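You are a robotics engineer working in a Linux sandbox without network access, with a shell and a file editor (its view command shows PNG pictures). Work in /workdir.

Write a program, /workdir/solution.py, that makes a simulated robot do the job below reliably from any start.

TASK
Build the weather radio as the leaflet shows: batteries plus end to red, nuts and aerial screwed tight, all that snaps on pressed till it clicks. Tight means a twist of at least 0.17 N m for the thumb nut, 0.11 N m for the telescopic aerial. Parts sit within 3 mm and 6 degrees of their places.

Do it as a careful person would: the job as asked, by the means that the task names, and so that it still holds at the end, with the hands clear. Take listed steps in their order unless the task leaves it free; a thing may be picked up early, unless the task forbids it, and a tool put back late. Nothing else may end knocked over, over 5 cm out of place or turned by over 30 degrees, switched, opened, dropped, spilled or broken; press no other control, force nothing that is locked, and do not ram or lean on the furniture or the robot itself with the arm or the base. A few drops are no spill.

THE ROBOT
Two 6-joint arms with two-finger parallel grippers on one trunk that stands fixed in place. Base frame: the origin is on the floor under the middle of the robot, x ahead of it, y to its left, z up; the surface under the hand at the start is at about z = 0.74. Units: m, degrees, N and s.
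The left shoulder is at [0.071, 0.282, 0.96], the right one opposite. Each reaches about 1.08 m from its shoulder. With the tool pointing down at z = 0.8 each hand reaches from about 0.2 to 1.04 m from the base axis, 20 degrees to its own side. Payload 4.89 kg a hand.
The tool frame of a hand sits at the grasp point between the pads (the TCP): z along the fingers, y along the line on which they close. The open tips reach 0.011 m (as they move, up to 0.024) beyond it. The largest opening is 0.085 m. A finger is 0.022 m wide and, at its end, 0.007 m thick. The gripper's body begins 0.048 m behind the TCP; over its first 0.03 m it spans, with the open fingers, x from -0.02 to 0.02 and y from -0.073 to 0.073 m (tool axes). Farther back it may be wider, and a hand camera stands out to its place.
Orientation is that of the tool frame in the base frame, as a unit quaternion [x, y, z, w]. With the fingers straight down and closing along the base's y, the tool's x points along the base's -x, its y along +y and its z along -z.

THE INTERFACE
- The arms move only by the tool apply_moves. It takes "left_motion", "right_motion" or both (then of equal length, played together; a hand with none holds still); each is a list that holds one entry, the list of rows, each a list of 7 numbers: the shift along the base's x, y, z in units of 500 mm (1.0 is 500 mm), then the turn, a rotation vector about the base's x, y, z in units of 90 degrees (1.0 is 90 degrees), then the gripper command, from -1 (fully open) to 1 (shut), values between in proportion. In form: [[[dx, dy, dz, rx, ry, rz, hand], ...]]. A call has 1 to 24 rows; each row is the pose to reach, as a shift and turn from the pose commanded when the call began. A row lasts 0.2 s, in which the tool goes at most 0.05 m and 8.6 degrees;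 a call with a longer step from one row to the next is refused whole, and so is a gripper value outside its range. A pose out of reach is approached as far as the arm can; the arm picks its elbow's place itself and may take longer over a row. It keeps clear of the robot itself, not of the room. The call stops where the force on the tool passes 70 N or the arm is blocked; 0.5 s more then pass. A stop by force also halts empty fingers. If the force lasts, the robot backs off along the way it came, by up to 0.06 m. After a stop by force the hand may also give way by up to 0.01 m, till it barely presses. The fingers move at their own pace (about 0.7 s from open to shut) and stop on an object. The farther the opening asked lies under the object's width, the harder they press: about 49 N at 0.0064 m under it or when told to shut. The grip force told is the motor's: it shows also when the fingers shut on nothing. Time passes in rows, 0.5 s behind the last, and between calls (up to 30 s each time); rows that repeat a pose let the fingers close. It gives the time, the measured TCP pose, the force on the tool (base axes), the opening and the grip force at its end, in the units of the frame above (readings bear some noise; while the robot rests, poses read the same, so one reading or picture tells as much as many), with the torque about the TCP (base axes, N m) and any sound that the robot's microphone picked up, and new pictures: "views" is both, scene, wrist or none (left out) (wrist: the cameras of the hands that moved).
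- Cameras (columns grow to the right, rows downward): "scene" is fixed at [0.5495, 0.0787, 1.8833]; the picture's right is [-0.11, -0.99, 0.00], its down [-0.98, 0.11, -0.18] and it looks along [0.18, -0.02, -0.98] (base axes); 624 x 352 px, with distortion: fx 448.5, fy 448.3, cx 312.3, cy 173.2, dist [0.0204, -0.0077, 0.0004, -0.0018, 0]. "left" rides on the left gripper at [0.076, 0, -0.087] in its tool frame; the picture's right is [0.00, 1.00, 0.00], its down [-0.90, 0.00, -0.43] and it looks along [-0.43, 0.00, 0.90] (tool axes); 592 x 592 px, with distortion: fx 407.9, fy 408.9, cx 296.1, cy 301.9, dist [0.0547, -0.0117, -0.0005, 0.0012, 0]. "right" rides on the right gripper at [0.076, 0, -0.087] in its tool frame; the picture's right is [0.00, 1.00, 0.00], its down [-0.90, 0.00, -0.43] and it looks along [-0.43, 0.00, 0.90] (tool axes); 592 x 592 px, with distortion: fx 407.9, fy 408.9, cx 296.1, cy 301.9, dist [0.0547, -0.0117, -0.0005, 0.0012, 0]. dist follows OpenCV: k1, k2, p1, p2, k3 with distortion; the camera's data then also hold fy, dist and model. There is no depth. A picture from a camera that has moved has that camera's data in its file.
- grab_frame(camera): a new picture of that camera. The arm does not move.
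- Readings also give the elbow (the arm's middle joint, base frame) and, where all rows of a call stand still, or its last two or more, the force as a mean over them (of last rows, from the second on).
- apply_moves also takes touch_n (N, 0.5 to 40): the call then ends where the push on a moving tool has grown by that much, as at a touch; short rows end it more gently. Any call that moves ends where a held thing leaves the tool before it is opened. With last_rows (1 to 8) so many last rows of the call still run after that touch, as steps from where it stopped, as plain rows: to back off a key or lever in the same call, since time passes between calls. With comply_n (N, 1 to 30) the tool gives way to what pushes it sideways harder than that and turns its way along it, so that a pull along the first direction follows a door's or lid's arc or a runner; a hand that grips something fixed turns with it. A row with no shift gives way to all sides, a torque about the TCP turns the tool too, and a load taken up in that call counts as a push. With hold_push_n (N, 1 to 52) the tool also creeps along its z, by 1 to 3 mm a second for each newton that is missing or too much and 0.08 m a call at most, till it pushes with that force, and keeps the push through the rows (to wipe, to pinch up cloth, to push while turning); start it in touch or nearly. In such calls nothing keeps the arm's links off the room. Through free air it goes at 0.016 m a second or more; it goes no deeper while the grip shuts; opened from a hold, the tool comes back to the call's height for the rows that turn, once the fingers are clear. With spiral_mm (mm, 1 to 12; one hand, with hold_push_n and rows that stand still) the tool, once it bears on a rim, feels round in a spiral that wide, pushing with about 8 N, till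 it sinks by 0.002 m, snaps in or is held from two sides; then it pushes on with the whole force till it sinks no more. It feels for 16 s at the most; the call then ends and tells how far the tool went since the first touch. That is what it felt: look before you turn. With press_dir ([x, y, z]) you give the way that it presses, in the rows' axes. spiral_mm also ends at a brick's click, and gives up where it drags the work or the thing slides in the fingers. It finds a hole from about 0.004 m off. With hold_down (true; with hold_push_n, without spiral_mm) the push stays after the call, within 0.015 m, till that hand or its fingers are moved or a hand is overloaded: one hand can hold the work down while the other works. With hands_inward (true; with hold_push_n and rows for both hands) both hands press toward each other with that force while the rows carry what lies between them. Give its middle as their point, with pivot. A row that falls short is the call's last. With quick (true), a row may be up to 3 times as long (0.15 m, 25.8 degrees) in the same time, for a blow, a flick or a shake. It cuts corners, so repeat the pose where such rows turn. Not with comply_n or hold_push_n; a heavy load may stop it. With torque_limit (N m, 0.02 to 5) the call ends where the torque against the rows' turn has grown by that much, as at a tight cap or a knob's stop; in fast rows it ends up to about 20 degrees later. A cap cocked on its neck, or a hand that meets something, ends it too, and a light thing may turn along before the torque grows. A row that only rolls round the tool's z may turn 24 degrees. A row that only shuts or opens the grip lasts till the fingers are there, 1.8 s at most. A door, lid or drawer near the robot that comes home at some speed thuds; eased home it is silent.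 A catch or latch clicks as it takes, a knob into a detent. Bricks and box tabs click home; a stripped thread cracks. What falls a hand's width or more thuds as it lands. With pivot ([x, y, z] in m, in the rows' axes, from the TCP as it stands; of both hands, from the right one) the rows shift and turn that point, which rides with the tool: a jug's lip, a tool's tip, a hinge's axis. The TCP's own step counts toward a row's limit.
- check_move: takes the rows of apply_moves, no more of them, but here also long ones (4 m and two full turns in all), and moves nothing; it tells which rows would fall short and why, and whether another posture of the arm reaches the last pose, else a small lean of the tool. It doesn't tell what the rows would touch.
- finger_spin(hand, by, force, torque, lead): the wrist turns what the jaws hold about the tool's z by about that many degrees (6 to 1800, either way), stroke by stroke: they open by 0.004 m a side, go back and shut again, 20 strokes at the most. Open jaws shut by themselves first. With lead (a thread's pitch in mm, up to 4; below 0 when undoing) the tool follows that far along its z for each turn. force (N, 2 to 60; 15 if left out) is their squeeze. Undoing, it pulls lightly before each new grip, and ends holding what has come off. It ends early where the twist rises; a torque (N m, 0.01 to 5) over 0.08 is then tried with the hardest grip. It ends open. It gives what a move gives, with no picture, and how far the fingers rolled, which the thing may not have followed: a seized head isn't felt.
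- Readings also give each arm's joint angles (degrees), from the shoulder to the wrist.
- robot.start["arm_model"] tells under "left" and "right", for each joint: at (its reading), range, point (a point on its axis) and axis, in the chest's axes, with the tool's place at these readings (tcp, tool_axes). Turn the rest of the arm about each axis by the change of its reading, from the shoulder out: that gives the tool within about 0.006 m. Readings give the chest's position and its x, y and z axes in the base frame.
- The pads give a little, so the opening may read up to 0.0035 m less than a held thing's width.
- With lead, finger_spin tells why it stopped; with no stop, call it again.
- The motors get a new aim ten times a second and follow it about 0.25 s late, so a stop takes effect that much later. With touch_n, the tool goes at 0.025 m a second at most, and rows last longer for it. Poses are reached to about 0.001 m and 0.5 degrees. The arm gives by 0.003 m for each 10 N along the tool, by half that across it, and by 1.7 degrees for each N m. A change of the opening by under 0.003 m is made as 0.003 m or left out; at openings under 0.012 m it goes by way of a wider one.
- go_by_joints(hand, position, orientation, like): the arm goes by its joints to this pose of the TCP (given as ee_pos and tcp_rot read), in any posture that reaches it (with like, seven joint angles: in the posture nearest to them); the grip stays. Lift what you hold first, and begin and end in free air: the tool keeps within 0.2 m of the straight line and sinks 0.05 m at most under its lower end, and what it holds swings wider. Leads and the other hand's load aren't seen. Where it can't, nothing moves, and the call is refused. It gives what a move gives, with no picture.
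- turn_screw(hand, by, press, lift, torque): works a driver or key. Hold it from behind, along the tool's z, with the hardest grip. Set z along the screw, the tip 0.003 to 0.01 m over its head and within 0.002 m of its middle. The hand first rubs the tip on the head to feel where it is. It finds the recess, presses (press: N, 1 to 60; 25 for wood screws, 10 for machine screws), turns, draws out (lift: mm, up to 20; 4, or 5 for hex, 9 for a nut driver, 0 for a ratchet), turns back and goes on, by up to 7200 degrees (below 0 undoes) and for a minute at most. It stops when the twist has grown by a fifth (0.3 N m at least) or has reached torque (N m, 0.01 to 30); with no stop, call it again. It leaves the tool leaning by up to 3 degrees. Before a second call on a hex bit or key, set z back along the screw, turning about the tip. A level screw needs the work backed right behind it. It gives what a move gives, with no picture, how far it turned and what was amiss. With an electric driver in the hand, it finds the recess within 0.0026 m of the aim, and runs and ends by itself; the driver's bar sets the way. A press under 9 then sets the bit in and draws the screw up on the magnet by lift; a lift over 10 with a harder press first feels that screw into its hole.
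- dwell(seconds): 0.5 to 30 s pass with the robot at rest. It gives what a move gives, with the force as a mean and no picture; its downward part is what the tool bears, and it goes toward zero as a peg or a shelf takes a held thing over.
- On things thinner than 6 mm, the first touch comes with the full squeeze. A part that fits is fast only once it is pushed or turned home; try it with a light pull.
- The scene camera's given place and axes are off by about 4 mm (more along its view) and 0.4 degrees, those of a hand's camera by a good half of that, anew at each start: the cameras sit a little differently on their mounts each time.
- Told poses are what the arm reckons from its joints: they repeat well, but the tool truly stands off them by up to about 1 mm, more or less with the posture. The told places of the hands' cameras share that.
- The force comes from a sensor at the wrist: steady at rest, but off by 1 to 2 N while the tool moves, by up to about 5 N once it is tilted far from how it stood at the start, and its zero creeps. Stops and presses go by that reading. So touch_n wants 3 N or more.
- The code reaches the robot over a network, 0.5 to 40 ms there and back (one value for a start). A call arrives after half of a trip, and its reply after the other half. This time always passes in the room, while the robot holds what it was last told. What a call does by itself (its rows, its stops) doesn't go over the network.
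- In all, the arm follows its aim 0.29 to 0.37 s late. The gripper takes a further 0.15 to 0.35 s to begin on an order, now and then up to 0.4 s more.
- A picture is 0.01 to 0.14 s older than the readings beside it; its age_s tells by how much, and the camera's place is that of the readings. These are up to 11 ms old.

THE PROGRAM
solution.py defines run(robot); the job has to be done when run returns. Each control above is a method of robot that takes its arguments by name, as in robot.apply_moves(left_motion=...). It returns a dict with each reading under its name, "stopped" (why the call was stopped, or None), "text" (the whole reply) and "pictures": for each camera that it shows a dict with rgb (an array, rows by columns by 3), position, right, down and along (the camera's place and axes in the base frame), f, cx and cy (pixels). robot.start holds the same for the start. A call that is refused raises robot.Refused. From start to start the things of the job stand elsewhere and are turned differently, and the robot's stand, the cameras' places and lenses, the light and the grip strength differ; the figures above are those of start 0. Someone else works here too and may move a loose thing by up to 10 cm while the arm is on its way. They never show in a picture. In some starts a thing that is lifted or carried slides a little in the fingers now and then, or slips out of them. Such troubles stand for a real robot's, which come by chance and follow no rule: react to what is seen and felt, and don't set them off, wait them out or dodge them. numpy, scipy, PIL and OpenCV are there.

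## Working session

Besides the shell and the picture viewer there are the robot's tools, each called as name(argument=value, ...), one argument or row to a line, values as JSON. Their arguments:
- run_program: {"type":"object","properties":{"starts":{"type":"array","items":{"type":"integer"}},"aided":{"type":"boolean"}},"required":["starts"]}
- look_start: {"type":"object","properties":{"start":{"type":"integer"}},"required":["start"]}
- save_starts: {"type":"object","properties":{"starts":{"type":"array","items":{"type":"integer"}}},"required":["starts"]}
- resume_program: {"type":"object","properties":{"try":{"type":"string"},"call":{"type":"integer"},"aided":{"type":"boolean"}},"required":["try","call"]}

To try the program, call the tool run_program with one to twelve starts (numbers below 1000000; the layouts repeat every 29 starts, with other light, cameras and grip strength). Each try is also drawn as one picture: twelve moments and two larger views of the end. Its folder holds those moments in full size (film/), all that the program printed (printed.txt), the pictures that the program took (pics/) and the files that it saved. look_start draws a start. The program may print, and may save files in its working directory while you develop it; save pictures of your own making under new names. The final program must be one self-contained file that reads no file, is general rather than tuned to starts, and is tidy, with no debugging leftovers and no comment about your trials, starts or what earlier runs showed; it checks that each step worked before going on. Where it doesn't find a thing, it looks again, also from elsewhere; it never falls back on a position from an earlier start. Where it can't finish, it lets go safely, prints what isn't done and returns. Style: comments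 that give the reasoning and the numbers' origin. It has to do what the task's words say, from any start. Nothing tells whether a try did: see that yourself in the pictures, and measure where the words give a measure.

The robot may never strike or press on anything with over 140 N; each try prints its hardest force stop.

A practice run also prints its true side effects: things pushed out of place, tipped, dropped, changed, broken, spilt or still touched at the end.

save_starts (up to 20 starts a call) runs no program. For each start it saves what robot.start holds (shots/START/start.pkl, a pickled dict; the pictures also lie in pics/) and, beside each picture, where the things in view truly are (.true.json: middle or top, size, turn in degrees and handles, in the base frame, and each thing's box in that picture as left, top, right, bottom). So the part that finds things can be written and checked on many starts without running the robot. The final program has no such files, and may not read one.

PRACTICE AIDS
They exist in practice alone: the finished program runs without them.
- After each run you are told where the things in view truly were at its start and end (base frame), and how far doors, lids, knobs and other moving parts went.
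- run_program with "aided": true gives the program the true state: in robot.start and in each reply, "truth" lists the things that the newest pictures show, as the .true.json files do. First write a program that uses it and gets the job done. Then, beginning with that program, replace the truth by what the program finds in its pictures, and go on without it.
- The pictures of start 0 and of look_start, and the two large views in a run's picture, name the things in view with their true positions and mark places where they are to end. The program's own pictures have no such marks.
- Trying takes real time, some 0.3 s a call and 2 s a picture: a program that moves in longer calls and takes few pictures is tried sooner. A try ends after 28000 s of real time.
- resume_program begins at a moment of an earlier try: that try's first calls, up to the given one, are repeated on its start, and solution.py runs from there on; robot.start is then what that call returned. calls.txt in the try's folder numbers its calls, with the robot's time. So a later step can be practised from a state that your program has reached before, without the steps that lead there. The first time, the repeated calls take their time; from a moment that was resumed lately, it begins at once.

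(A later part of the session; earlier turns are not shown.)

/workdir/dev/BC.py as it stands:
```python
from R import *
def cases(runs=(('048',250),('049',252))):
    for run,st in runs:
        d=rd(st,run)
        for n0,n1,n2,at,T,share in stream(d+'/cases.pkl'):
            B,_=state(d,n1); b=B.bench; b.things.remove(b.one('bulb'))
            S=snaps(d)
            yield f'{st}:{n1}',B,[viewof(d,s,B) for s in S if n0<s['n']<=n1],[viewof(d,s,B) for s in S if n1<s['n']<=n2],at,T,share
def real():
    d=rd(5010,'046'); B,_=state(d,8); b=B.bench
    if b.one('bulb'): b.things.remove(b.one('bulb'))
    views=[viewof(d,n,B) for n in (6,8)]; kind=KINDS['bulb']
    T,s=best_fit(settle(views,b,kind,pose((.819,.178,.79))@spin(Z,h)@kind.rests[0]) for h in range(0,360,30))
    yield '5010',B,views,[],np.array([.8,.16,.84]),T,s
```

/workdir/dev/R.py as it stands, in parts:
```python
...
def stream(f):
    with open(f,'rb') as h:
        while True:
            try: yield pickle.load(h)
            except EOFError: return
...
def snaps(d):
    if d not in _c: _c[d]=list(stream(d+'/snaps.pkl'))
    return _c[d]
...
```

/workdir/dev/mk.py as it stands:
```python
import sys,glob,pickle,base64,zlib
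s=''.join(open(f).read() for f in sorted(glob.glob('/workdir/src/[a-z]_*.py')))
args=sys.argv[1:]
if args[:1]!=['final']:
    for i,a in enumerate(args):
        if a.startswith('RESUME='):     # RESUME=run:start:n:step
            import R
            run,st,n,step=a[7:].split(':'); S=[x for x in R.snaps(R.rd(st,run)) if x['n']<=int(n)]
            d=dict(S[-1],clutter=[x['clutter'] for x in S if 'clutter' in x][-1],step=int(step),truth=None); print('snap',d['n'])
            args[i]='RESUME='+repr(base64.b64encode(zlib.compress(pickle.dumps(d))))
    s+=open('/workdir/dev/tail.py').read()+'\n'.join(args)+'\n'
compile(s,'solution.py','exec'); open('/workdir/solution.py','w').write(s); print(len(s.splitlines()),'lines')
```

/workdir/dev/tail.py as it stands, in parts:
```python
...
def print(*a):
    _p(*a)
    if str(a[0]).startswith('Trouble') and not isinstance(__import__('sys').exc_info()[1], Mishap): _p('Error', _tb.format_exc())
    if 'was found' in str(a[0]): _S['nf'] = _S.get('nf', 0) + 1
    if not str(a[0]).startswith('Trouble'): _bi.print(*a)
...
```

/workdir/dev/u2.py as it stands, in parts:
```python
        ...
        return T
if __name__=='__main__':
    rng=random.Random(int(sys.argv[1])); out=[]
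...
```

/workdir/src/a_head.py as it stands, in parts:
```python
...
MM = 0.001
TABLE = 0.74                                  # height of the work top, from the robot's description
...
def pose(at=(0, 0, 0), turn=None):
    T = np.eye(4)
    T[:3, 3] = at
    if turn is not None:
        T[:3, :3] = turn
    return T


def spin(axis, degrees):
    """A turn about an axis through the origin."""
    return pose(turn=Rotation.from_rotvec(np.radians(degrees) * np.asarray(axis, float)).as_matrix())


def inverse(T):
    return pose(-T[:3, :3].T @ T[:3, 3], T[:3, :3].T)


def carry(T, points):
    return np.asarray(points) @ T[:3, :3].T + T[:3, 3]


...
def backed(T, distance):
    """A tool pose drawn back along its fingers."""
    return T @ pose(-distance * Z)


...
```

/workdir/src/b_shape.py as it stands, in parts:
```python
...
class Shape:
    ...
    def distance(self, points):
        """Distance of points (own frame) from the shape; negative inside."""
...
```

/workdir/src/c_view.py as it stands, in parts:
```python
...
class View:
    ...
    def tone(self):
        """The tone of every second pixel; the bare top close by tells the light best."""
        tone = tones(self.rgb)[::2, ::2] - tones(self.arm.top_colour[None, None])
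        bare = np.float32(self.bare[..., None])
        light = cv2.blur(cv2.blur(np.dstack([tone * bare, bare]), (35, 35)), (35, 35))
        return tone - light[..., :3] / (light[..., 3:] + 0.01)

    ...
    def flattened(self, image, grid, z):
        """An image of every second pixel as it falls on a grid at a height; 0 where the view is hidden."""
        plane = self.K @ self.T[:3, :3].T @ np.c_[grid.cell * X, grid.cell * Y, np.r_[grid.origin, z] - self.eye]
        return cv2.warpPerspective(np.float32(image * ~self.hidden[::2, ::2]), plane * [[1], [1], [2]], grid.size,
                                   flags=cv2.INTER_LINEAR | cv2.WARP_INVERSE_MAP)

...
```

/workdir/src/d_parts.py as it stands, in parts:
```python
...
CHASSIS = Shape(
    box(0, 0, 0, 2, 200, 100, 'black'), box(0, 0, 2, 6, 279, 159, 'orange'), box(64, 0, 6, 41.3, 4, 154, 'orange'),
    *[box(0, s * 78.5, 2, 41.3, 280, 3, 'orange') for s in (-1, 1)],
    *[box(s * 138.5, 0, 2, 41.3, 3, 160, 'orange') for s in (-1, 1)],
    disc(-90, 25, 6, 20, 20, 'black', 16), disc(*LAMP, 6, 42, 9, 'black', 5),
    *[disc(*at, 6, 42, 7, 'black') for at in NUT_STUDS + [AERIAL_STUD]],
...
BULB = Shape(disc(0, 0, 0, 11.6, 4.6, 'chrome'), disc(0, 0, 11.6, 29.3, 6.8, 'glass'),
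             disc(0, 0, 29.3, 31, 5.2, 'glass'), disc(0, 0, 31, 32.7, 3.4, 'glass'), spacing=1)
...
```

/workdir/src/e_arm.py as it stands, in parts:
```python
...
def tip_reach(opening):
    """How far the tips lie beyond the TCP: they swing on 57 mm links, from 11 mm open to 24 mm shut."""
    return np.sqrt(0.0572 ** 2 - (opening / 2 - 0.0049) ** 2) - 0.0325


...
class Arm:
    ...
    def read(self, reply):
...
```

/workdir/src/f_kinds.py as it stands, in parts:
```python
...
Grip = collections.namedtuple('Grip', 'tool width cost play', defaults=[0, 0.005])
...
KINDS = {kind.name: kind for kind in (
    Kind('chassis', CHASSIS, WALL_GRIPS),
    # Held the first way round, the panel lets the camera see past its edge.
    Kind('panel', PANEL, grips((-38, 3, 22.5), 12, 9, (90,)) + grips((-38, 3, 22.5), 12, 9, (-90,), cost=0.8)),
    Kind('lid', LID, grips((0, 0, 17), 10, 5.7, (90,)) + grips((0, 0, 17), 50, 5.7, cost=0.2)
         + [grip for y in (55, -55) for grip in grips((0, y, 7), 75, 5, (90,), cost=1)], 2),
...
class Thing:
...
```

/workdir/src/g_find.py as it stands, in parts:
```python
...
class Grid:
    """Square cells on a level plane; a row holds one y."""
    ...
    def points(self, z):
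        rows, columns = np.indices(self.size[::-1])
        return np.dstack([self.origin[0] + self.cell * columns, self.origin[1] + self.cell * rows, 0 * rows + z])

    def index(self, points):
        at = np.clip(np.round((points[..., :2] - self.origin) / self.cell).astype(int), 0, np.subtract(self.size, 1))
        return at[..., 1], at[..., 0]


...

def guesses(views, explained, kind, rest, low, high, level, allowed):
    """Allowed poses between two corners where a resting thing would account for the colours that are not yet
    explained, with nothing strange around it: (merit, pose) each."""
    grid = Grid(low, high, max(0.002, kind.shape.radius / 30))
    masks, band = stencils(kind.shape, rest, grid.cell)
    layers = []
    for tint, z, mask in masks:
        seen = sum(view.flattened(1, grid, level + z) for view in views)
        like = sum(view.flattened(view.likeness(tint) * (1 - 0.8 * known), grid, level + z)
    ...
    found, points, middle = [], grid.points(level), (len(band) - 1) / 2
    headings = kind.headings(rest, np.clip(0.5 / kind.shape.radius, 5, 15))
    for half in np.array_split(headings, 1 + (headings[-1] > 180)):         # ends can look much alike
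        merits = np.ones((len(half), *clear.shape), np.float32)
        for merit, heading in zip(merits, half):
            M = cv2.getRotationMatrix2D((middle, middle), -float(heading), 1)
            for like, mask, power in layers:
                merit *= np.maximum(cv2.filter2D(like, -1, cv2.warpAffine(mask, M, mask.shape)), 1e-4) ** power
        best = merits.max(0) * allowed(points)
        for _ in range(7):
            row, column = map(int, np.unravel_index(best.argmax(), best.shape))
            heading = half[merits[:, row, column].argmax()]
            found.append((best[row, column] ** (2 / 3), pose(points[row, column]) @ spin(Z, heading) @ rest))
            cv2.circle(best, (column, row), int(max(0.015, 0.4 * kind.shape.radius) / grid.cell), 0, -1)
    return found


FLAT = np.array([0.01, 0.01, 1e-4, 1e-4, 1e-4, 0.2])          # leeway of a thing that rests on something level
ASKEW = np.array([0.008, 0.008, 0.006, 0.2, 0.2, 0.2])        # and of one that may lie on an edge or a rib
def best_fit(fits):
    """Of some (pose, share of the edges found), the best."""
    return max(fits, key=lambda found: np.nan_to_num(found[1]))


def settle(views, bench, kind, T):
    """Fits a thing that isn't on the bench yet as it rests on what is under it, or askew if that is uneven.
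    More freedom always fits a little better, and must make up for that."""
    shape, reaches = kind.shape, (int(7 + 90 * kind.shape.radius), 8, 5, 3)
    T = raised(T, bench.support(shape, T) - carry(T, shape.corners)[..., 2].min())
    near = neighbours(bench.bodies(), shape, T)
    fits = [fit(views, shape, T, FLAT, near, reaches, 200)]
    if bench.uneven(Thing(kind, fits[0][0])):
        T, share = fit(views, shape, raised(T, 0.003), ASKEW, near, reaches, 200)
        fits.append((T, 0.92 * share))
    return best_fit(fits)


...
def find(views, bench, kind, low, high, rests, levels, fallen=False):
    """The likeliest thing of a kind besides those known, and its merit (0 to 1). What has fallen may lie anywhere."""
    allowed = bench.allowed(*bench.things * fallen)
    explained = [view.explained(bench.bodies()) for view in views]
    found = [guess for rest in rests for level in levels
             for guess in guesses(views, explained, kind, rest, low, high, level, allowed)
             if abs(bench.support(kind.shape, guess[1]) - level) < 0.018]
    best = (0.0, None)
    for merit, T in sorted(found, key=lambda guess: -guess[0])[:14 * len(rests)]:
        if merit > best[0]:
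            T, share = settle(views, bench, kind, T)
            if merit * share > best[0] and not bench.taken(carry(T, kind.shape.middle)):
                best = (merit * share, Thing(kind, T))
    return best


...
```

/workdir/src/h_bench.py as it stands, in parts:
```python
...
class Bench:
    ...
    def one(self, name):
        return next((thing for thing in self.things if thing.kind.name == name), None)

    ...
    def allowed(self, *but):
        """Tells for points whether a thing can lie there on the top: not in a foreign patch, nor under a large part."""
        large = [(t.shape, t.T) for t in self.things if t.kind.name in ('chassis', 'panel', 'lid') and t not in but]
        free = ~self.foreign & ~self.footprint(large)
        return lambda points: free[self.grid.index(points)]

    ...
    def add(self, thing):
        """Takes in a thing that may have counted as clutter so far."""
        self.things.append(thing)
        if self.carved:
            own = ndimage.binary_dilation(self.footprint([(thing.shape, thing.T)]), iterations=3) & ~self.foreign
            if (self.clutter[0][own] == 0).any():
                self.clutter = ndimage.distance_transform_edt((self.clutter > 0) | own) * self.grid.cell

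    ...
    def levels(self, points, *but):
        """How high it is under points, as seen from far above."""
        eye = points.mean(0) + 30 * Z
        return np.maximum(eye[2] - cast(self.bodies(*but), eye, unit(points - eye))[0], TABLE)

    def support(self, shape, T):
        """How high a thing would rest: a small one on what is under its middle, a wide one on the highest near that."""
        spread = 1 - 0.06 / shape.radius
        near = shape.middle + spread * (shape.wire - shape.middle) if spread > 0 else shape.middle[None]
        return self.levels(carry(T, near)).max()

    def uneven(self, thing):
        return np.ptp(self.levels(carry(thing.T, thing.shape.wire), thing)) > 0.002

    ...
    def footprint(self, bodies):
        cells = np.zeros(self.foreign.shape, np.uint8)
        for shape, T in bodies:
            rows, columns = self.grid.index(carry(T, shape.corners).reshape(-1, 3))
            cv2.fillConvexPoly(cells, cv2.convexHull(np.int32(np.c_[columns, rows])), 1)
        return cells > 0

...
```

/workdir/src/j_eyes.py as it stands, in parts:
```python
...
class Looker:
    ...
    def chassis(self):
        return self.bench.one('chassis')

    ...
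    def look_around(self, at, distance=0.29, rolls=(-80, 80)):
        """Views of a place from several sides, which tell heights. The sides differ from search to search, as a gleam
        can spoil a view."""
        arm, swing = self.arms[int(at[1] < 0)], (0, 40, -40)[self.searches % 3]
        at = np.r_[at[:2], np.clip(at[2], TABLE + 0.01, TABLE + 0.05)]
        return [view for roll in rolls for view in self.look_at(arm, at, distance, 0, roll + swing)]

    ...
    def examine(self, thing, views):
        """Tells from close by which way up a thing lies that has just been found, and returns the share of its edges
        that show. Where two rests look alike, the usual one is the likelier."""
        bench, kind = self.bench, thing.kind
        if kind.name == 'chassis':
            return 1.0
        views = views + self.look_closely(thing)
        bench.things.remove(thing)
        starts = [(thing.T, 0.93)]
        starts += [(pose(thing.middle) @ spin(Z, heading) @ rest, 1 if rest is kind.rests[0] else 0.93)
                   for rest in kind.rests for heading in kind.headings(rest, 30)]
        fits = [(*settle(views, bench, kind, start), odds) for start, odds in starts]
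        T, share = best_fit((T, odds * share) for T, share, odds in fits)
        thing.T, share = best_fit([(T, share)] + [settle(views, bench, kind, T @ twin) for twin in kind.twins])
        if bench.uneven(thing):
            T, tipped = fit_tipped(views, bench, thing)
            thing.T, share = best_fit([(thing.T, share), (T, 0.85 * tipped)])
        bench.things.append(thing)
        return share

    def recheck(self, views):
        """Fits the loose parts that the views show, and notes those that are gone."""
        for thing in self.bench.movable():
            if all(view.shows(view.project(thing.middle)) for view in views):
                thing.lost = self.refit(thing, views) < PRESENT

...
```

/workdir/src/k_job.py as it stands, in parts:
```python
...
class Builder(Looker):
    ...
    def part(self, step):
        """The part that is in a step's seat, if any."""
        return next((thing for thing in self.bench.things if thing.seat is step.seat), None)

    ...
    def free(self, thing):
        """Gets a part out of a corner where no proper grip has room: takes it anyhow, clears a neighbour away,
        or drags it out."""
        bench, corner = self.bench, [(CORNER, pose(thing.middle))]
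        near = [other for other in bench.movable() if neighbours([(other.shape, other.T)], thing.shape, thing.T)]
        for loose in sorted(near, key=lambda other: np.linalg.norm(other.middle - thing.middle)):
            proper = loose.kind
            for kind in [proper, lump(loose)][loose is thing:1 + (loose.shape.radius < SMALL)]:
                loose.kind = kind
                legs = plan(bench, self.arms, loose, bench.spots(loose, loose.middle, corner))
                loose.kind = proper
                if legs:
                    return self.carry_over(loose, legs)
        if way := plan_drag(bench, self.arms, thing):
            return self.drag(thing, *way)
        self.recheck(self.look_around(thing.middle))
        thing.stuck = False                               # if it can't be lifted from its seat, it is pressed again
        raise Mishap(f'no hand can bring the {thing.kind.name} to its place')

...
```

```bash
cd /workdir/dev; cat > v4.py <<'EOF'
from BC import *
kind=KINDS['bulb']
def outline_guesses(views, kind, rest, low, high, level, allowed, P):
    grid = Grid(low, high, 0.001)
    half = int(kind.shape.radius / grid.cell) + 4
    small = Grid([-half * grid.cell] * 2, [(half + 0.5) * grid.cell] * 2, grid.cell)
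    z = carry(rest, kind.shape.middle)[2]
    ways=[];rough=[];light=[]
    for view in views:
        seen = view.flattened(1, grid, level + z) > 0.99
        flat = view.flattened(view.tone[..., 0], grid, level + z)
        g = (cv2.Sobel(flat, cv2.CV_32F, 1, 0) + 1j * cv2.Sobel(flat, cv2.CV_32F, 0, 1)) / 8 * ndimage.binary_erosion(seen, iterations=2)
        ways.append(g ** 2 / (np.abs(g) ** 2 + P['s'] ** 2)); light.append(np.float32(flat>P['dark'])*seen)
    way = np.mean(ways, 0); rough=np.float32(np.mean(np.abs(ways),0)); light=np.float32(np.mean(light,0))
    headings = range(0, 360, 15); merits=[]
    for heading in headings:
        d = kind.shape.distance(carry(inverse(spin(Z, heading) @ rest), small.points(z).reshape(-1, 3))).reshape(small.size)
        own = carry(inverse(spin(Z, heading) @ rest), small.points(z))[...,2]
        gy, gx = np.gradient(d / grid.cell)
        rim = (np.abs(d) < P['w']) * (gx + 1j * gy) ** 2
        rim /= np.abs(rim).sum()
        inside = np.float32((d < -P['in'])&(own>.0136)); inside/=inside.sum()
        m = cv2.filter2D(np.float32(way.real), -1, np.float32(rim.real)) + cv2.filter2D(np.float32(way.imag), -1, np.float32(rim.imag))
        merits.append(np.maximum(m,0) * (1 - cv2.filter2D(rough, -1, inside))**P['p']*cv2.filter2D(light,-1,inside))
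    merits=np.array(merits); points=grid.points(level); best = merits.max(0)*allowed(points); found=[]
    for _ in range(12):
        row, column = map(int, np.unravel_index(best.argmax(), best.shape))
        found.append((best[row, column], pose(points[row, column]) @ spin(Z, headings[merits[:, row, column].argmax()]) @ rest))
        cv2.circle(best, (column, row), 8, 0, -1)
    return found
if __name__=='__main__':
  CS=list(itertools.chain(real(),cases()))
  base=dict(s=.03,w=.001,p=1,dark=-.6); base['in']=.003
  for ch in [{},dict(s=.015),dict(s=.05),dict(p=.5),dict(p=0),dict(dark=-9),dict(dark=-.4),{'in':.0045}]:
    P=dict(base,**ch); out=[]
    for name,B,views,close,at,T,share in CS:
        b=B.bench; true=carry(T,BULB.middle); fp=b.footprint([(B.chassis.shape,B.chassis.T)])
        F=outline_guesses(views,kind,kind.rests[0],at-.16,at+.16,TABLE+.046,lambda p:fp[b.grid.index(p)],P)
        r=[i for i,(m,G) in enumerate(F) if np.linalg.norm(carry(G,BULB.middle)-true)<.012 and abs(G[:3,2]@T[:3,2])>.9]
        out.append(f'{r[0]}'+'f'*int(F[r[0]][1][:3,2]@T[:3,2]<0)+f'({F[r[0]][0]:.2f})'.replace('0.','.') if r else '-')
    print(ch,' '.join(out))
EOF
time python v4.py
```

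```text
{} - 7(.23) 4(.25) - 0(.36) 2(.28) 4(.33) 7(.25) 0(.30) 4(.25) - 0(.30) 1(.29) 2(.26) 0(.46) - 1(.28) - 0(.50) 1(.23) 6(.26) -
{'s': 0.015} - - - - 9(.24) - - - - - - - - - 1(.29) - - - 0(.35) - - -
{'s': 0.05} - 1(.28) 0(.35) 5(.25) 0(.40) 0f(.31) 0(.37) 0(.32) 0(.36) 0(.33) 1(.25) 0(.39) 0(.33) 0(.30) 0(.54) 6(.23) 0(.29) 7(.24) 0(.59) 0(.28) 3(.28) 4(.23)
{'p': 0.5} 6(.25) 1(.33) 0(.38) 4(.32) 0(.46) 0(.34) 0(.41) 0(.35) 0(.40) 0(.37) 2(.29) 0(.43) 0(.38) 0(.36) 0(.56) 0(.30) 0(.35) 3(.30) 0(.62) 0(.33) 0(.34) 4(.27)
{'p': 0} 0(.44) 0(.47) 0(.57) 0(.45) 0(.59) 1(.42) 0(.52) 0(.51) 0(.53) 0(.57) 0(.44) 0(.63) 0(.50) 0(.50) 0(.68) 2(.40) 0(.45) 0(.42) 0(.75) 0(.49) 0(.45) 4(.40)
{'dark': -9} - - 4(.25) - 0(.36) 2(.28) 4(.33) - 0(.30) 11(.25) - 0(.30) 7(.29) 3(.26) 0(.46) - 1(.28) - 0(.50) 3(.23) 6(.26) -
{'dark': -0.4} - 4(.23) 4(.25) - 0(.36) 2(.28) 4(.33) 6(.25) 0(.30) 2(.25) - 0(.30) 0(.29) 2(.26) 0(.46) - 1(.28) - 0(.50) 1(.23) 6(.26) -
{'in': 0.0045} - 3(.29) 3(.27) 8(.26) 0(.42) 0(.33) 1(.38) 2(.27) 0(.37) 4(.26) - 0(.38) 0(.36) 0(.30) 0(.51) 2(.28) 0(.31) 3(.29) 0(.62) 0(.29) 1(.32) -
real	2m17.147s
user	2m19.387s
sys	0m2.052s
```

```bash
cd /workdir/dev; sed -i "s/for ch in \[.*/for ch in [dict(p=0,dark=-9),dict(p=0,s=.05),dict(p=0,s=.05,dark=-9),dict(p=0,s=.02),dict(p=0,s=.04,w=.0015),dict(p=0,s=.04,dark=-.8)]:/" v4.py; time python v4.py
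```

```text
{'p': 0, 'dark': -9} 5(.44) 3(.47) 0(.57) 0(.45) 0(.59) 5(.42) 0(.52) 0(.51) 0(.53) 0(.57) 0(.44) 0(.63) 0(.50) 0(.50) 0(.68) 9(.40) 0(.45) 5(.42) 0(.75) 0(.49) 0(.45) 9(.40)
{'p': 0, 's': 0.05} 0(.36) 0(.43) 0(.53) 0(.39) 0(.52) 2f(.39) 0(.47) 0(.47) 0(.48) 0(.52) 0(.40) 0(.60) 0(.43) 0(.43) 0(.65) 11(.32) 0(.39) 0(.37) 0(.72) 0(.45) 4(.37) 5(.36)
{'p': 0, 's': 0.05, 'dark': -9} - 6(.43) 0(.53) 2(.39) 0(.52) 3f(.39) 0(.47) 0(.47) 0(.48) 0(.52) 4(.40) 0(.60) 1(.43) 0(.43) 0(.65) - 4(.39) 9(.37) 0(.72) 1(.45) 10(.37) -
{'p': 0, 's': 0.02} 0(.47) 0(.49) 0(.58) 0(.47) 0(.62) 1(.44) 0(.55) 0(.52) 0(.55) 0(.58) 0(.48) 0(.66) 0(.53) 0(.53) 0(.69) 0(.45) 0(.47) 0(.45) 0(.76) 0(.50) 0(.50) 3(.42)
{'p': 0, 's': 0.04, 'w': 0.0015} 0(.37) 0(.42) 0(.47) 1(.36) 0(.49) 2f(.42) 0(.47) 0(.49) 0(.47) 0(.48) 0(.44) 0(.58) 0(.41) 0(.45) 0(.63) 9(.34) 0(.40) 0(.36) 0(.70) 0(.43) 3(.37) 3(.37)
{'p': 0, 's': 0.04, 'dark': -0.8} 0(.40) 0(.45) 0(.55) 0(.42) 0(.55) 2f(.40) 0(.50) 0(.49) 0(.51) 0(.55) 0(.41) 0(.62) 0(.46) 0(.46) 0(.66) 10(.35) 0(.42) 0(.40) 0(.74) 0(.47) 1(.41) 5(.38)
real	1m53.336s
user	1m55.490s
sys	0m1.985s
```

```bash
cd /workdir; cp -r src dev/src_bak9; python - <<'EOF'
import re
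p='src/g_find.py'; s=open(p).read()
old=s[s.index("        best = merits.max(0) * allowed(points)\n"):s.index("FLAT = np.array")]
new='''        found += peaks(merits ** (2 / 3) * allowed(points), half, points, rest,
                       max(0.015, 0.4 * kind.shape.radius) / grid.cell)
    return found


def outline_guesses(views, shape, rest, low, high, level, allowed):
    """The same for a pale thing on a pale ground, where shadows outweigh colours: poses where edges run along its
    outline, and its middle isn't dark. Slopes are squared as complex numbers, so either side may be the brighter;
    a faint rim changes the tone by 0.02 a millimetre."""
    grid, z = Grid(low, high, MM), carry(rest, shape.middle)[2]
    stencil, ways, pale, merits = Grid([-0.022] * 2, [0.0225] * 2, MM), 0, 0, []
    for view in views:
        seen = ndimage.binary_erosion(view.flattened(1, grid, level + z) > 0.99, iterations=2) / len(views)
        bright = view.flattened(view.tone[..., 0], grid, level + z)
        slope = (cv2.Sobel(bright, -1, 1, 0) + 1j * cv2.Sobel(bright, -1, 0, 1)) / 8
        ways = ways + seen * slope ** 2 / (np.abs(slope) ** 2 + 0.02 ** 2)
        pale = pale + seen * cv2.blur(np.float32(bright > -0.6), (5, 5))
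    headings, points = range(0, 360, 15), grid.points(level)
    for heading in headings:
        own = carry(inverse(spin(Z, heading) @ rest), stencil.points(z).reshape(-1, 3))
        distance = shape.distance(own).reshape(stencil.size) / MM
        rim = (np.abs(distance) < 1) * (np.gradient(distance, axis=1) + 1j * np.gradient(distance, axis=0)) ** 2
        merits.append(sum(cv2.filter2D(part(ways), -1, part(rim)) for part in (np.real, np.imag)) / np.abs(rim).sum())
    return peaks(merits * pale * allowed(points), headings, points, rest, 8)


'''
s=s.replace(old,new)
s=s.replace('''def guesses(views, explained''','''def peaks(merits, headings, points, rest, apart):
    """Of the merits of a rest for each heading and point, the seven best that lie so many cells apart."""
    best, found = merits.max(0), []
    for _ in range(7):
        row, column = map(int, np.unravel_index(best.argmax(), best.shape))
        heading = headings[merits[:, row, column].argmax()]
        found.append((best[row, column], pose(points[row, column]) @ spin(Z, heading) @ rest))
        cv2.circle(best, (column, row), int(apart), 0, -1)
    return found


def guesses(views, explained''')
s=s.replace('''             if abs(bench.support(kind.shape, guess[1]) - level) < 0.018]
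''','''             if abs(bench.support(kind.shape, guess[1]) - level) < 0.018]
    if fallen and kind.name == 'bulb':
        found += outline_guesses(views, kind.shape, rests[0], low, high, levels[-1],
                                 lambda points: allowed(points) & ~bench.allowed()(points))
''')
open(p,'w').write(s)
EOF
cd dev; cat > v3.py <<'EOF'
from BC import *
kind=KINDS['bulb']
for name,B,views,close,at,T,share in itertools.chain(real(),cases()):
    b=B.bench; true=carry(T,BULB.middle); out=[]
    for k in range(3):
        m,t=find(views,b,kind,at-.16,at+.16,kind.rests,TABLE+np.array((0,.023,.046)),True)
        if t is None: break
        w=carry(t.T,t.shape.wire); sunk=np.mean(w[:,2]<b.levels(w)-.002); off=np.linalg.norm(t.middle-true)*1000
        out.append(f'{m:.2f}@{off:.0f} s{sunk:.2f}'+(f' {np.int32(carry(inverse(B.chassis.T),t.middle)*1000)} up{t.T[2,2]:.1f}' if off>4 else '')); b.things.append(t)
        if off<12: break
    print(name,round(share,2),' | '.join(out))
EOF
time python v3.py
```

```text
5010 0.67 0.23@86 s0.28 [-132  -36   47] up0.1 | 0.22@3 s0.00
250:23 0.63 0.35@2 s0.00
250:52 0.77 0.46@0 s0.00
250:104 0.78 0.38@1 s0.00
250:134 0.74 0.45@0 s0.00
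250:160 0.75 0.40@0 s0.00
250:186 0.73 0.37@0 s0.00
250:212 0.78 0.43@56 s0.81 [-135   37    9] up0.0 | 0.40@74 s0.59 [-135   66    6] up-0.0 | 0.45@64 s0.79 [-135   64   21] up0.0
250:241 0.77 0.47@1 s0.00
252:23 0.78 0.48@0 s0.00
252:50 0.83 0.36@0 s0.00
252:79 0.84 0.66@0 s0.00
252:132 0.71 0.37@0 s0.00
252:160 0.73 0.37@0 s0.00
252:191 0.85 0.67@0 s0.00
252:221 0.69 0.28@0 s0.00
252:271 0.78 0.44@0 s0.00
252:299 0.67 0.30@1 s0.00
252:328 0.85 0.69@0 s0.00
252:357 0.61 0.35@1 s0.00
252:385 0.6 0.31@1 s0.00
252:413 0.72 0.38@73 s0.89 [-79  68   6] up0.0 | 0.39@65 s0.89 [-79  69  21] up0.0 | 0.25@1 s0.00
real	1m1.096s
user	1m3.743s
sys	0m1.122s
```

```bash
cd /workdir/dev; cat > v5.py <<'EOF'
from R import *
import collections
res=collections.defaultdict(list)
for d in sorted(glob.glob('/workdir/runs/0[34]*_start*')):
    if not os.path.exists(d+'/snaps.pkl') or int(os.path.basename(d)[:3])<34: continue
    seen=set()
    try: S=list(stream(d+'/snaps.pkl'))
    except Exception as e: continue
    for k,s in enumerate(S):
        loads=[a['load'] for a in s['arms']]
        new=[i for i,(name,T,seat,lost,fallen) in enumerate(s['things']) if seat is None and not lost and i not in loads and (fallen or k==22) and (name,tuple(np.round(T[:3,3],2))) not in seen]
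        if not new or s['solids'] is None: continue
        b=Bench.__new__(Bench); b.things=[Thing(KINDS[n],T) for n,T,*_ in s['things']]
        if b.one('chassis') and len(s['solids'])!=len(CHASSIS.solids): b.one('chassis').shape=Shape(*s['solids'],spacing=20)
        for i in new:
            t=b.things[i]; seen.add((t.kind.name,tuple(np.round(t.T[:3,3],2))))
            w=carry(t.T,t.shape.wire); sunk=np.mean(w[:,2]<b.levels(w,t,*[b.things[l] for l in loads if l is not None])-.002)
            res[t.kind.name].append((round(sunk,2),os.path.basename(d),s['n'],s['things'][i][4]))
for k,v in res.items(): print(k,len(v),[x for x in sorted(v,reverse=True)[:5] if x[0]>.08])
EOF
time python v5.py | sed 's/np.float64//g; s/_start/:/g'
```

```text
panel 53 [((0.43), '044:5011', 59, False), ((0.43), '044:5011', 59, False)]
lid 57 [((0.77), '044:5011', 59, False), ((0.77), '044:5011', 59, False)]
stand 53 [((0.45), '044:5011', 59, False), ((0.45), '044:5011', 59, False)]
tray 53 [((0.4), '044:5011', 59, False), ((0.4), '044:5011', 59, False), ((0.18), '041:251', 61, False), ((0.18), '040:245', 61, False), ((0.18), '040:241', 61, False)]
tuner board 47 []
loudspeaker 50 []
dynamo 44 []
ferrite rod 48 []
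battery 167 []
tuning knob 60 [((0.74), '044:5011', 59, False), ((0.74), '044:5011', 59, False)]
cap 67 [((0.5), '044:5011', 59, False), ((0.5), '044:5011', 59, False)]
thumb nut 122 [((0.76), '034:198', 621, True), ((0.74), '044:5011', 59, False), ((0.74), '044:5011', 59, False), ((0.54), '034:198', 606, True), ((0.53), '037:198', 2, True)]
small knob 135 [((0.74), '044:5011', 59, False), ((0.74), '044:5011', 59, False), ((0.74), '044:5011', 59, False), ((0.74), '044:5011', 59, False)]
aerial 66 [((0.48), '044:5011', 59, False), ((0.48), '044:5011', 59, False), ((0.45), '034:173', 1808, True), ((0.23), '034:173', 1692, True), ((0.15), '034:173', 1761, True)]
bulb 79 [((0.98), '046:5010', 130, True), ((0.95), '037:198', 26, True), ((0.52), '046:5010', 17, True), ((0.51), '046:5010', 124, True), ((0.48), '037:198', 13, True)]
crank 50 [((0.66), '044:5011', 59, False), ((0.66), '044:5011', 59, False)]
real	0m5.804s
user	0m5.731s
sys	0m0.184s
```

```bash
cd /workdir; python - <<'EOF'
p='src/g_find.py'; s=open(p).read()
s=s.replace('''        fits.append((T, 0.92 * share))
    return best_fit(fits)
''','''        fits.append((T, 0.92 * share))
    return best_fit((T, share * bench.exposed(shape, T)) for T, share in fits)
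''')
open(p,'w').write(s)
p='src/h_bench.py'; s=open(p).read()
s=s.replace('''    def uneven(self, thing):''','''    def exposed(self, shape, T, *but):
        """The share of a shape's edges that lie under nothing else. A look-alike made of the edges of other things
        is sunk into them."""
        wire = carry(T, shape.wire)
        return np.mean(wire[:, 2] > self.levels(wire, *but) - 0.002)

    def uneven(self, thing):''')
open(p,'w').write(s)
p='src/j_eyes.py'; s=open(p).read()
s=s.replace('''(T, 0.85 * tipped)])''','''(T, 0.85 * tipped * bench.exposed(kind.shape, T))])''')
open(p,'w').write(s)
EOF
sed -i 's/def exposed(self, shape, T, \*but)/def exposed(self, shape, T)/; s/self.levels(wire, \*but) - 0.002/self.levels(wire) - 0.002/' src/h_bench.py
cd dev; time python v3.py; cat ../src/i_plan.py | sed -n '/^def plan_drag/,$p'
```

```text
5010 0.66 0.22@3 s0.00
250:23 0.63 0.35@2 s0.00
250:52 0.77 0.46@0 s0.00
250:104 0.78 0.38@1 s0.00
250:134 0.74 0.45@0 s0.00
250:160 0.75 0.40@0 s0.00
250:186 0.73 0.37@0 s0.00
250:212 0.78 0.38@0 s0.00
250:241 0.77 0.47@1 s0.00
252:23 0.78 0.48@0 s0.00
252:50 0.83 0.36@0 s0.00
252:79 0.84 0.66@0 s0.00
252:132 0.71 0.37@0 s0.00
252:160 0.73 0.37@0 s0.00
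252:191 0.85 0.67@0 s0.00
252:221 0.69 0.28@0 s0.00
252:271 0.78 0.44@0 s0.00
252:299 0.67 0.30@1 s0.00
252:328 0.85 0.69@0 s0.00
252:357 0.61 0.35@1 s0.00
252:385 0.6 0.31@1 s0.00
252:413 0.72 0.25@1 s0.00
def plan_drag(bench, arms, thing):
    """The shortest free way to drag a thing under the shut fingertips to where it can be gripped: the hold with the
    tips on its top, and the shift; or None. Upright tips may bear anywhere along their 22 mm, leaning ones on a corner."""
    def free(shift):
        rooms = bench.room(body + np.linspace(0, np.r_[shift, 0], 12)[:, None], thing).min(1)
        return rooms.min() > min(0, rooms[0]) - MM and np.ptp(bench.levels(np.array([top, top + shift]), thing)) < 0.003

    def roomy(hold, shift):
        way = hold.arm.line(hold.tool, pose(shift) @ hold.tool, 0.004)
        return all(hold.arm.reaches(backed(T, LOOK)) and bench.room(hold.arm.spheres(T, 0), thing).min() > MM
                   for T in way)

    body = np.pad(carry(thing.T, thing.shape.wire), ((0, 0), (0, 1)))
    body = body[body[:, 2] > body[:, 2].min() + 0.003]                        # what it rests on is no obstacle
    top = np.r_[thing.middle[:2], bench.levels(thing.middle[None]) + MM]
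    tips = [pose(top) @ tool_turn(heading, lean, 180) @ mm(x, 0, 0) for heading in range(0, 360, 15)
            for lean, x in ((0, 0), (0, 8), (0, -8), (12, 10), (24, 10))]
    tips = [Grip(inverse(thing.T) @ backed(tip, tip_reach(0)), 0, 30 * np.linalg.norm(tip[:3, 3] - top)) for tip in tips]
    holds = [best_hold(bench, arm, thing, thing.T, tip, symmetries=UPRIGHT[None], gaps={0: 0})
             for arm in arms for tip in tips]
    holds = sorted((hold for hold in holds if hold.cost < np.inf), key=lambda hold: hold.cost)
    for length, heading in itertools.product((0.015, 0.025, 0.04, 0.06), AROUND):
        shift = length * heading[:3, 0]
        hold = free(shift) and next((hold for hold in holds if roomy(hold, shift)), None)
        if hold and any(best_hold(bench, arm, thing, pose(shift) @ thing.T, grip).cost < np.inf
                        for arm in arms for grip in thing.kind.grips):
            return hold, shift
    return None


def route(bench, arm, goal):
    """Ways that lead the hand and its load to a pose, each to be ended before the next: the lowest arch
    that keeps 15 mm from everything (4 at a pinch), or near its ends as much as these allow. None if there is none."""
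    def spheres(T):
        load = carry(T @ arm.in_hand, arm.load.shape.block) if arm.load else np.zeros((0, 3))
        return np.r_[arm.spheres(T, max(arm.opening, arm.asked)), np.c_[load, np.zeros(len(load))]]

    def over(T, level):
        """The pose lifted till its lowest point is on a level, and drawn in as far as the arm's reach asks."""
        lowest = (spheres(T)[:, 2] - spheres(T)[:, 3]).min()
        T, inward = raised(T, max(0, level - lowest)), pose(0.005 * unit((arm.base - T[:3, 3]) * (1, 1, 0)))
        for _ in range(40):
            if arm.reaches(T):
                break
            T = inward @ T
        return T

    # A thing may have been moved since it was last seen, so longer ways keep above all loose parts.
    far = np.linalg.norm(goal[:2, 3] - arm.T[:2, 3]) > 0.05
    levels = TABLE + np.array([0, 0.06, 0.08, 0.1, 0.13, 0.16, 0.2, 0.25, 0.3])[int(far):]
    for margin, level in itertools.product((0.015, 0.004), levels):
        stops = [arm.T, over(arm.T, level), over(goal, level), goal]
        if not all(arm.reaches(T, 0) for T in stops[1:]):
            continue
        ways = [arm.sweep(A, B) for A, B in zip(stops, stops[1:]) if not np.allclose(A, B, atol=1e-5)]
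        rows = np.array([spheres(T) for T in [arm.T] + sum(ways, [])])
        rows = np.concatenate([np.linspace(a, b, 4, endpoint=False) for a, b in zip(rows, rows[1:])] + [rows[-1:]])
        room = np.minimum(bench.room(rows, arm.load), rows[..., 2] - rows[..., 3] - TABLE)
        needed = np.min([room[end] + 0.15 * np.linalg.norm((rows - rows[end])[..., :2], axis=2) for end in (0, -1)], 0)
        if (room >= np.minimum(margin, np.minimum(0.6 * needed, needed) - MM)).all():
            return ways
    return None


def within_reach(arms, chassis, steps, spare):
    """Whether the seats of steps can be worked on from straight above, for each of some poses of the chassis."""
    tcp = np.array([step.seat[:3, 3] + (step.kind.grips[0].tool[2, 3] * step.seat[2, 2] + step.above + LOOK) * Z
                    for step in steps])
    tools = np.tile(FINGERS_DOWN, (len(chassis), len(tcp), 1, 1))
    tools[..., :3, 3] = np.array([carry(T, tcp) for T in chassis])
    return np.any([arm.reaches(tools, spare) for arm in arms], 0).all(1)


def plan_chassis(bench, arms, steps):
    """The nearest place within reach to slide the chassis to: its poses on the way, and the parts in that way."""
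    chassis = bench.one('chassis')
    twists = np.array([(-x, y, 0, 0, 0, np.radians(turn)) for x in np.arange(0, 0.25, 0.01)
                       for y in np.arange(-0.2, 0.21, 0.02) for turn in (0, -12, 12, -24, 24, -45, 45)])
    effort = np.linalg.norm(twists * (1, 1, 0, 0, 0, 0.2), axis=1)
    places = [twisted(chassis.T, twist, chassis.middle) for twist in twists]
    good = within_reach(arms, places, steps, 0.007)
    effort += 0.06 * ~within_reach(arms, places, steps, 0.013)               # pushes can shift it by some millimetres
    loose = [thing for thing in bench.movable() if thing.kind.name != 'aerial']
    free = bench.on_top & (bench.clutter[0] > 0.012) & ~ndimage.binary_dilation(
        bench.footprint(bench.bodies(*bench.radio(), *loose)), iterations=2)
    # The fingers need 2 cm between a part and the chassis' wall.
    margins = [ndimage.distance_transform_edt(~bench.footprint([(thing.shape, thing.T)])) * bench.grid.cell < 0.02
               for thing in loose]
    under = bench.footprint([(chassis.shape, chassis.T)])
    best = (np.inf, None, None)
    for i in np.argsort(effort):
        if good[i] and effort[i] < best[0]:
            way = [twisted(chassis.T, twists[i] * s, chassis.middle) for s in np.linspace(0, 1, 5)]
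            swept = bench.footprint([(chassis.shape, T) for T in way]) & ~under
            blocking = [thing for thing, margin in zip(loose, margins) if (margin & swept).any()]
            cost = effort[i] + sum(0.05 + 25 * thing.shape.radius ** 2 for thing in blocking)
            if cost < best[0] and free[swept].all():
                best = (cost, way, blocking)
    return best[1:]
real	0m54.847s
user	0m57.449s
sys	0m1.357s
```

```bash
cd /workdir; python - <<'EOF'
p='src/k_job.py'; s=open(p).read()
s=s.replace('''        self.recheck(self.look_around(thing.middle))
        thing.stuck = False ''','''        self.recheck(self.look_around(thing.middle))
        thing.lost |= thing.fallen                        # it may be a look-alike
        thing.stuck = False ''')
open(p,'w').write(s)
p='src/i_plan.py'; s=open(p).read()
s=s.replace('''    """The shortest free way to drag a thing under the shut fingertips to where it can be gripped: the hold with the
    tips on its top, and the shift; or None. Upright tips may bear anywhere along their 22 mm, leaning ones on a corner."""''','''    """The shortest free way to drag a thing under the shut fingertips to where it can be gripped: the hold on its top
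    and the shift, or None. Upright tips may bear anywhere along their 22 mm, leaning ones on a corner."""''')
s=s.replace('''    tips = [Grip(inverse(thing.T) @ backed(tip, tip_reach(0)), 0, 30 * np.linalg.norm(tip[:3, 3] - top)) for tip in tips]''','''    tips = [Grip(inverse(thing.T) @ backed(T, tip_reach(0)), 0, 30 * np.linalg.norm(T[:3, 3] - top)) for T in tips]''')
open(p,'w').write(s)
EOF
awk 'length>120{print FILENAME": "FNR}' src/*.py; cd dev; python mk.py RESUME=043:5010:580:15 "LOST=('bulb',.8,.16,.84)"
```

```text
snap 580
2364 lines
```

resume_program(
  try="042_start5010",
  call=733,
)

```text
start 5010: the program ran to its end; ended at 2313 s after 205 calls; force stops 0; side effects: none; picture: runs/050_start5010/film.png
truly, at the start (base frame, m): radio chassis middle [0.868, 0.085, 0.769], turned -89.0 degrees; loudspeaker middle [0.815, -0.344, 0.756], turned 58.0 degrees; dynamo middle [0.697, -0.288, 0.766], turned -17.0 degrees; tuner board middle [0.74, 0.196, 0.76], turned 84.0 degrees; radio panel middle [0.929, 0.411, 0.754], turned -154.0 degrees; ferrite rod middle [0.657, 0.089, 0.748], turned -112.0 degrees; radio battery middle [0.794, -0.116, 0.753], turned -86.0 degrees; radio battery middle [1.011, -0.021, 0.753], turned 19.0 degrees; radio battery middle [0.796, -0.227, 0.753], turned -143.0 degrees; battery lid middle [1.099, -0.213, 0.752], turned -113.0 degrees; thumb nut middle [0.727, 0.34, 0.748], turned -65.0 degrees; thumb nut middle [0.711, 0.062, 0.748], turned -16.0 degrees; telescopic aerial middle [0.692, -0.212, 0.815], turned -95.0 degrees; small knob middle [1.028, 0.182, 0.749], turned -151.0 degrees; small knob middle [0.983, 0.078, 0.749], turned 22.0 degrees; tuning knob middle [0.707, 0.003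, 0.749], turned -6.0 degrees
truly, at the end (base frame, m): radio chassis middle [0.822, 0.123, 0.769], turned -88.0 degrees; radio panel middle [0.82, 0.162, 0.796], turned -87.0 degrees; battery lid middle [0.826, 0.022, 0.789], turned -87.0 degrees; thumb nut middle [0.806, 0.245, 0.794], turned -74.0 degrees; thumb nut middle [0.811, 0.078, 0.794], turned -48.0 degrees; telescopic aerial middle [0.879, 0.248, 0.853], turned -69.0 degrees; small knob middle [0.773, 0.216, 0.796], turned -89.0 degrees; small knob middle [0.774, 0.173, 0.796], turned 38.0 degrees; tuning knob middle [0.775, 0.123, 0.796], turned -61.0 degrees; winding crank middle [0.86, 0.094, 0.802], turned -87.0 degrees; lamp dome middle [0.766, 0.076, 0.799], turned 170.0 degrees; check valve middle [0.73, -0.575, 0.751], turned -90.0 degrees
The radio is built.
```

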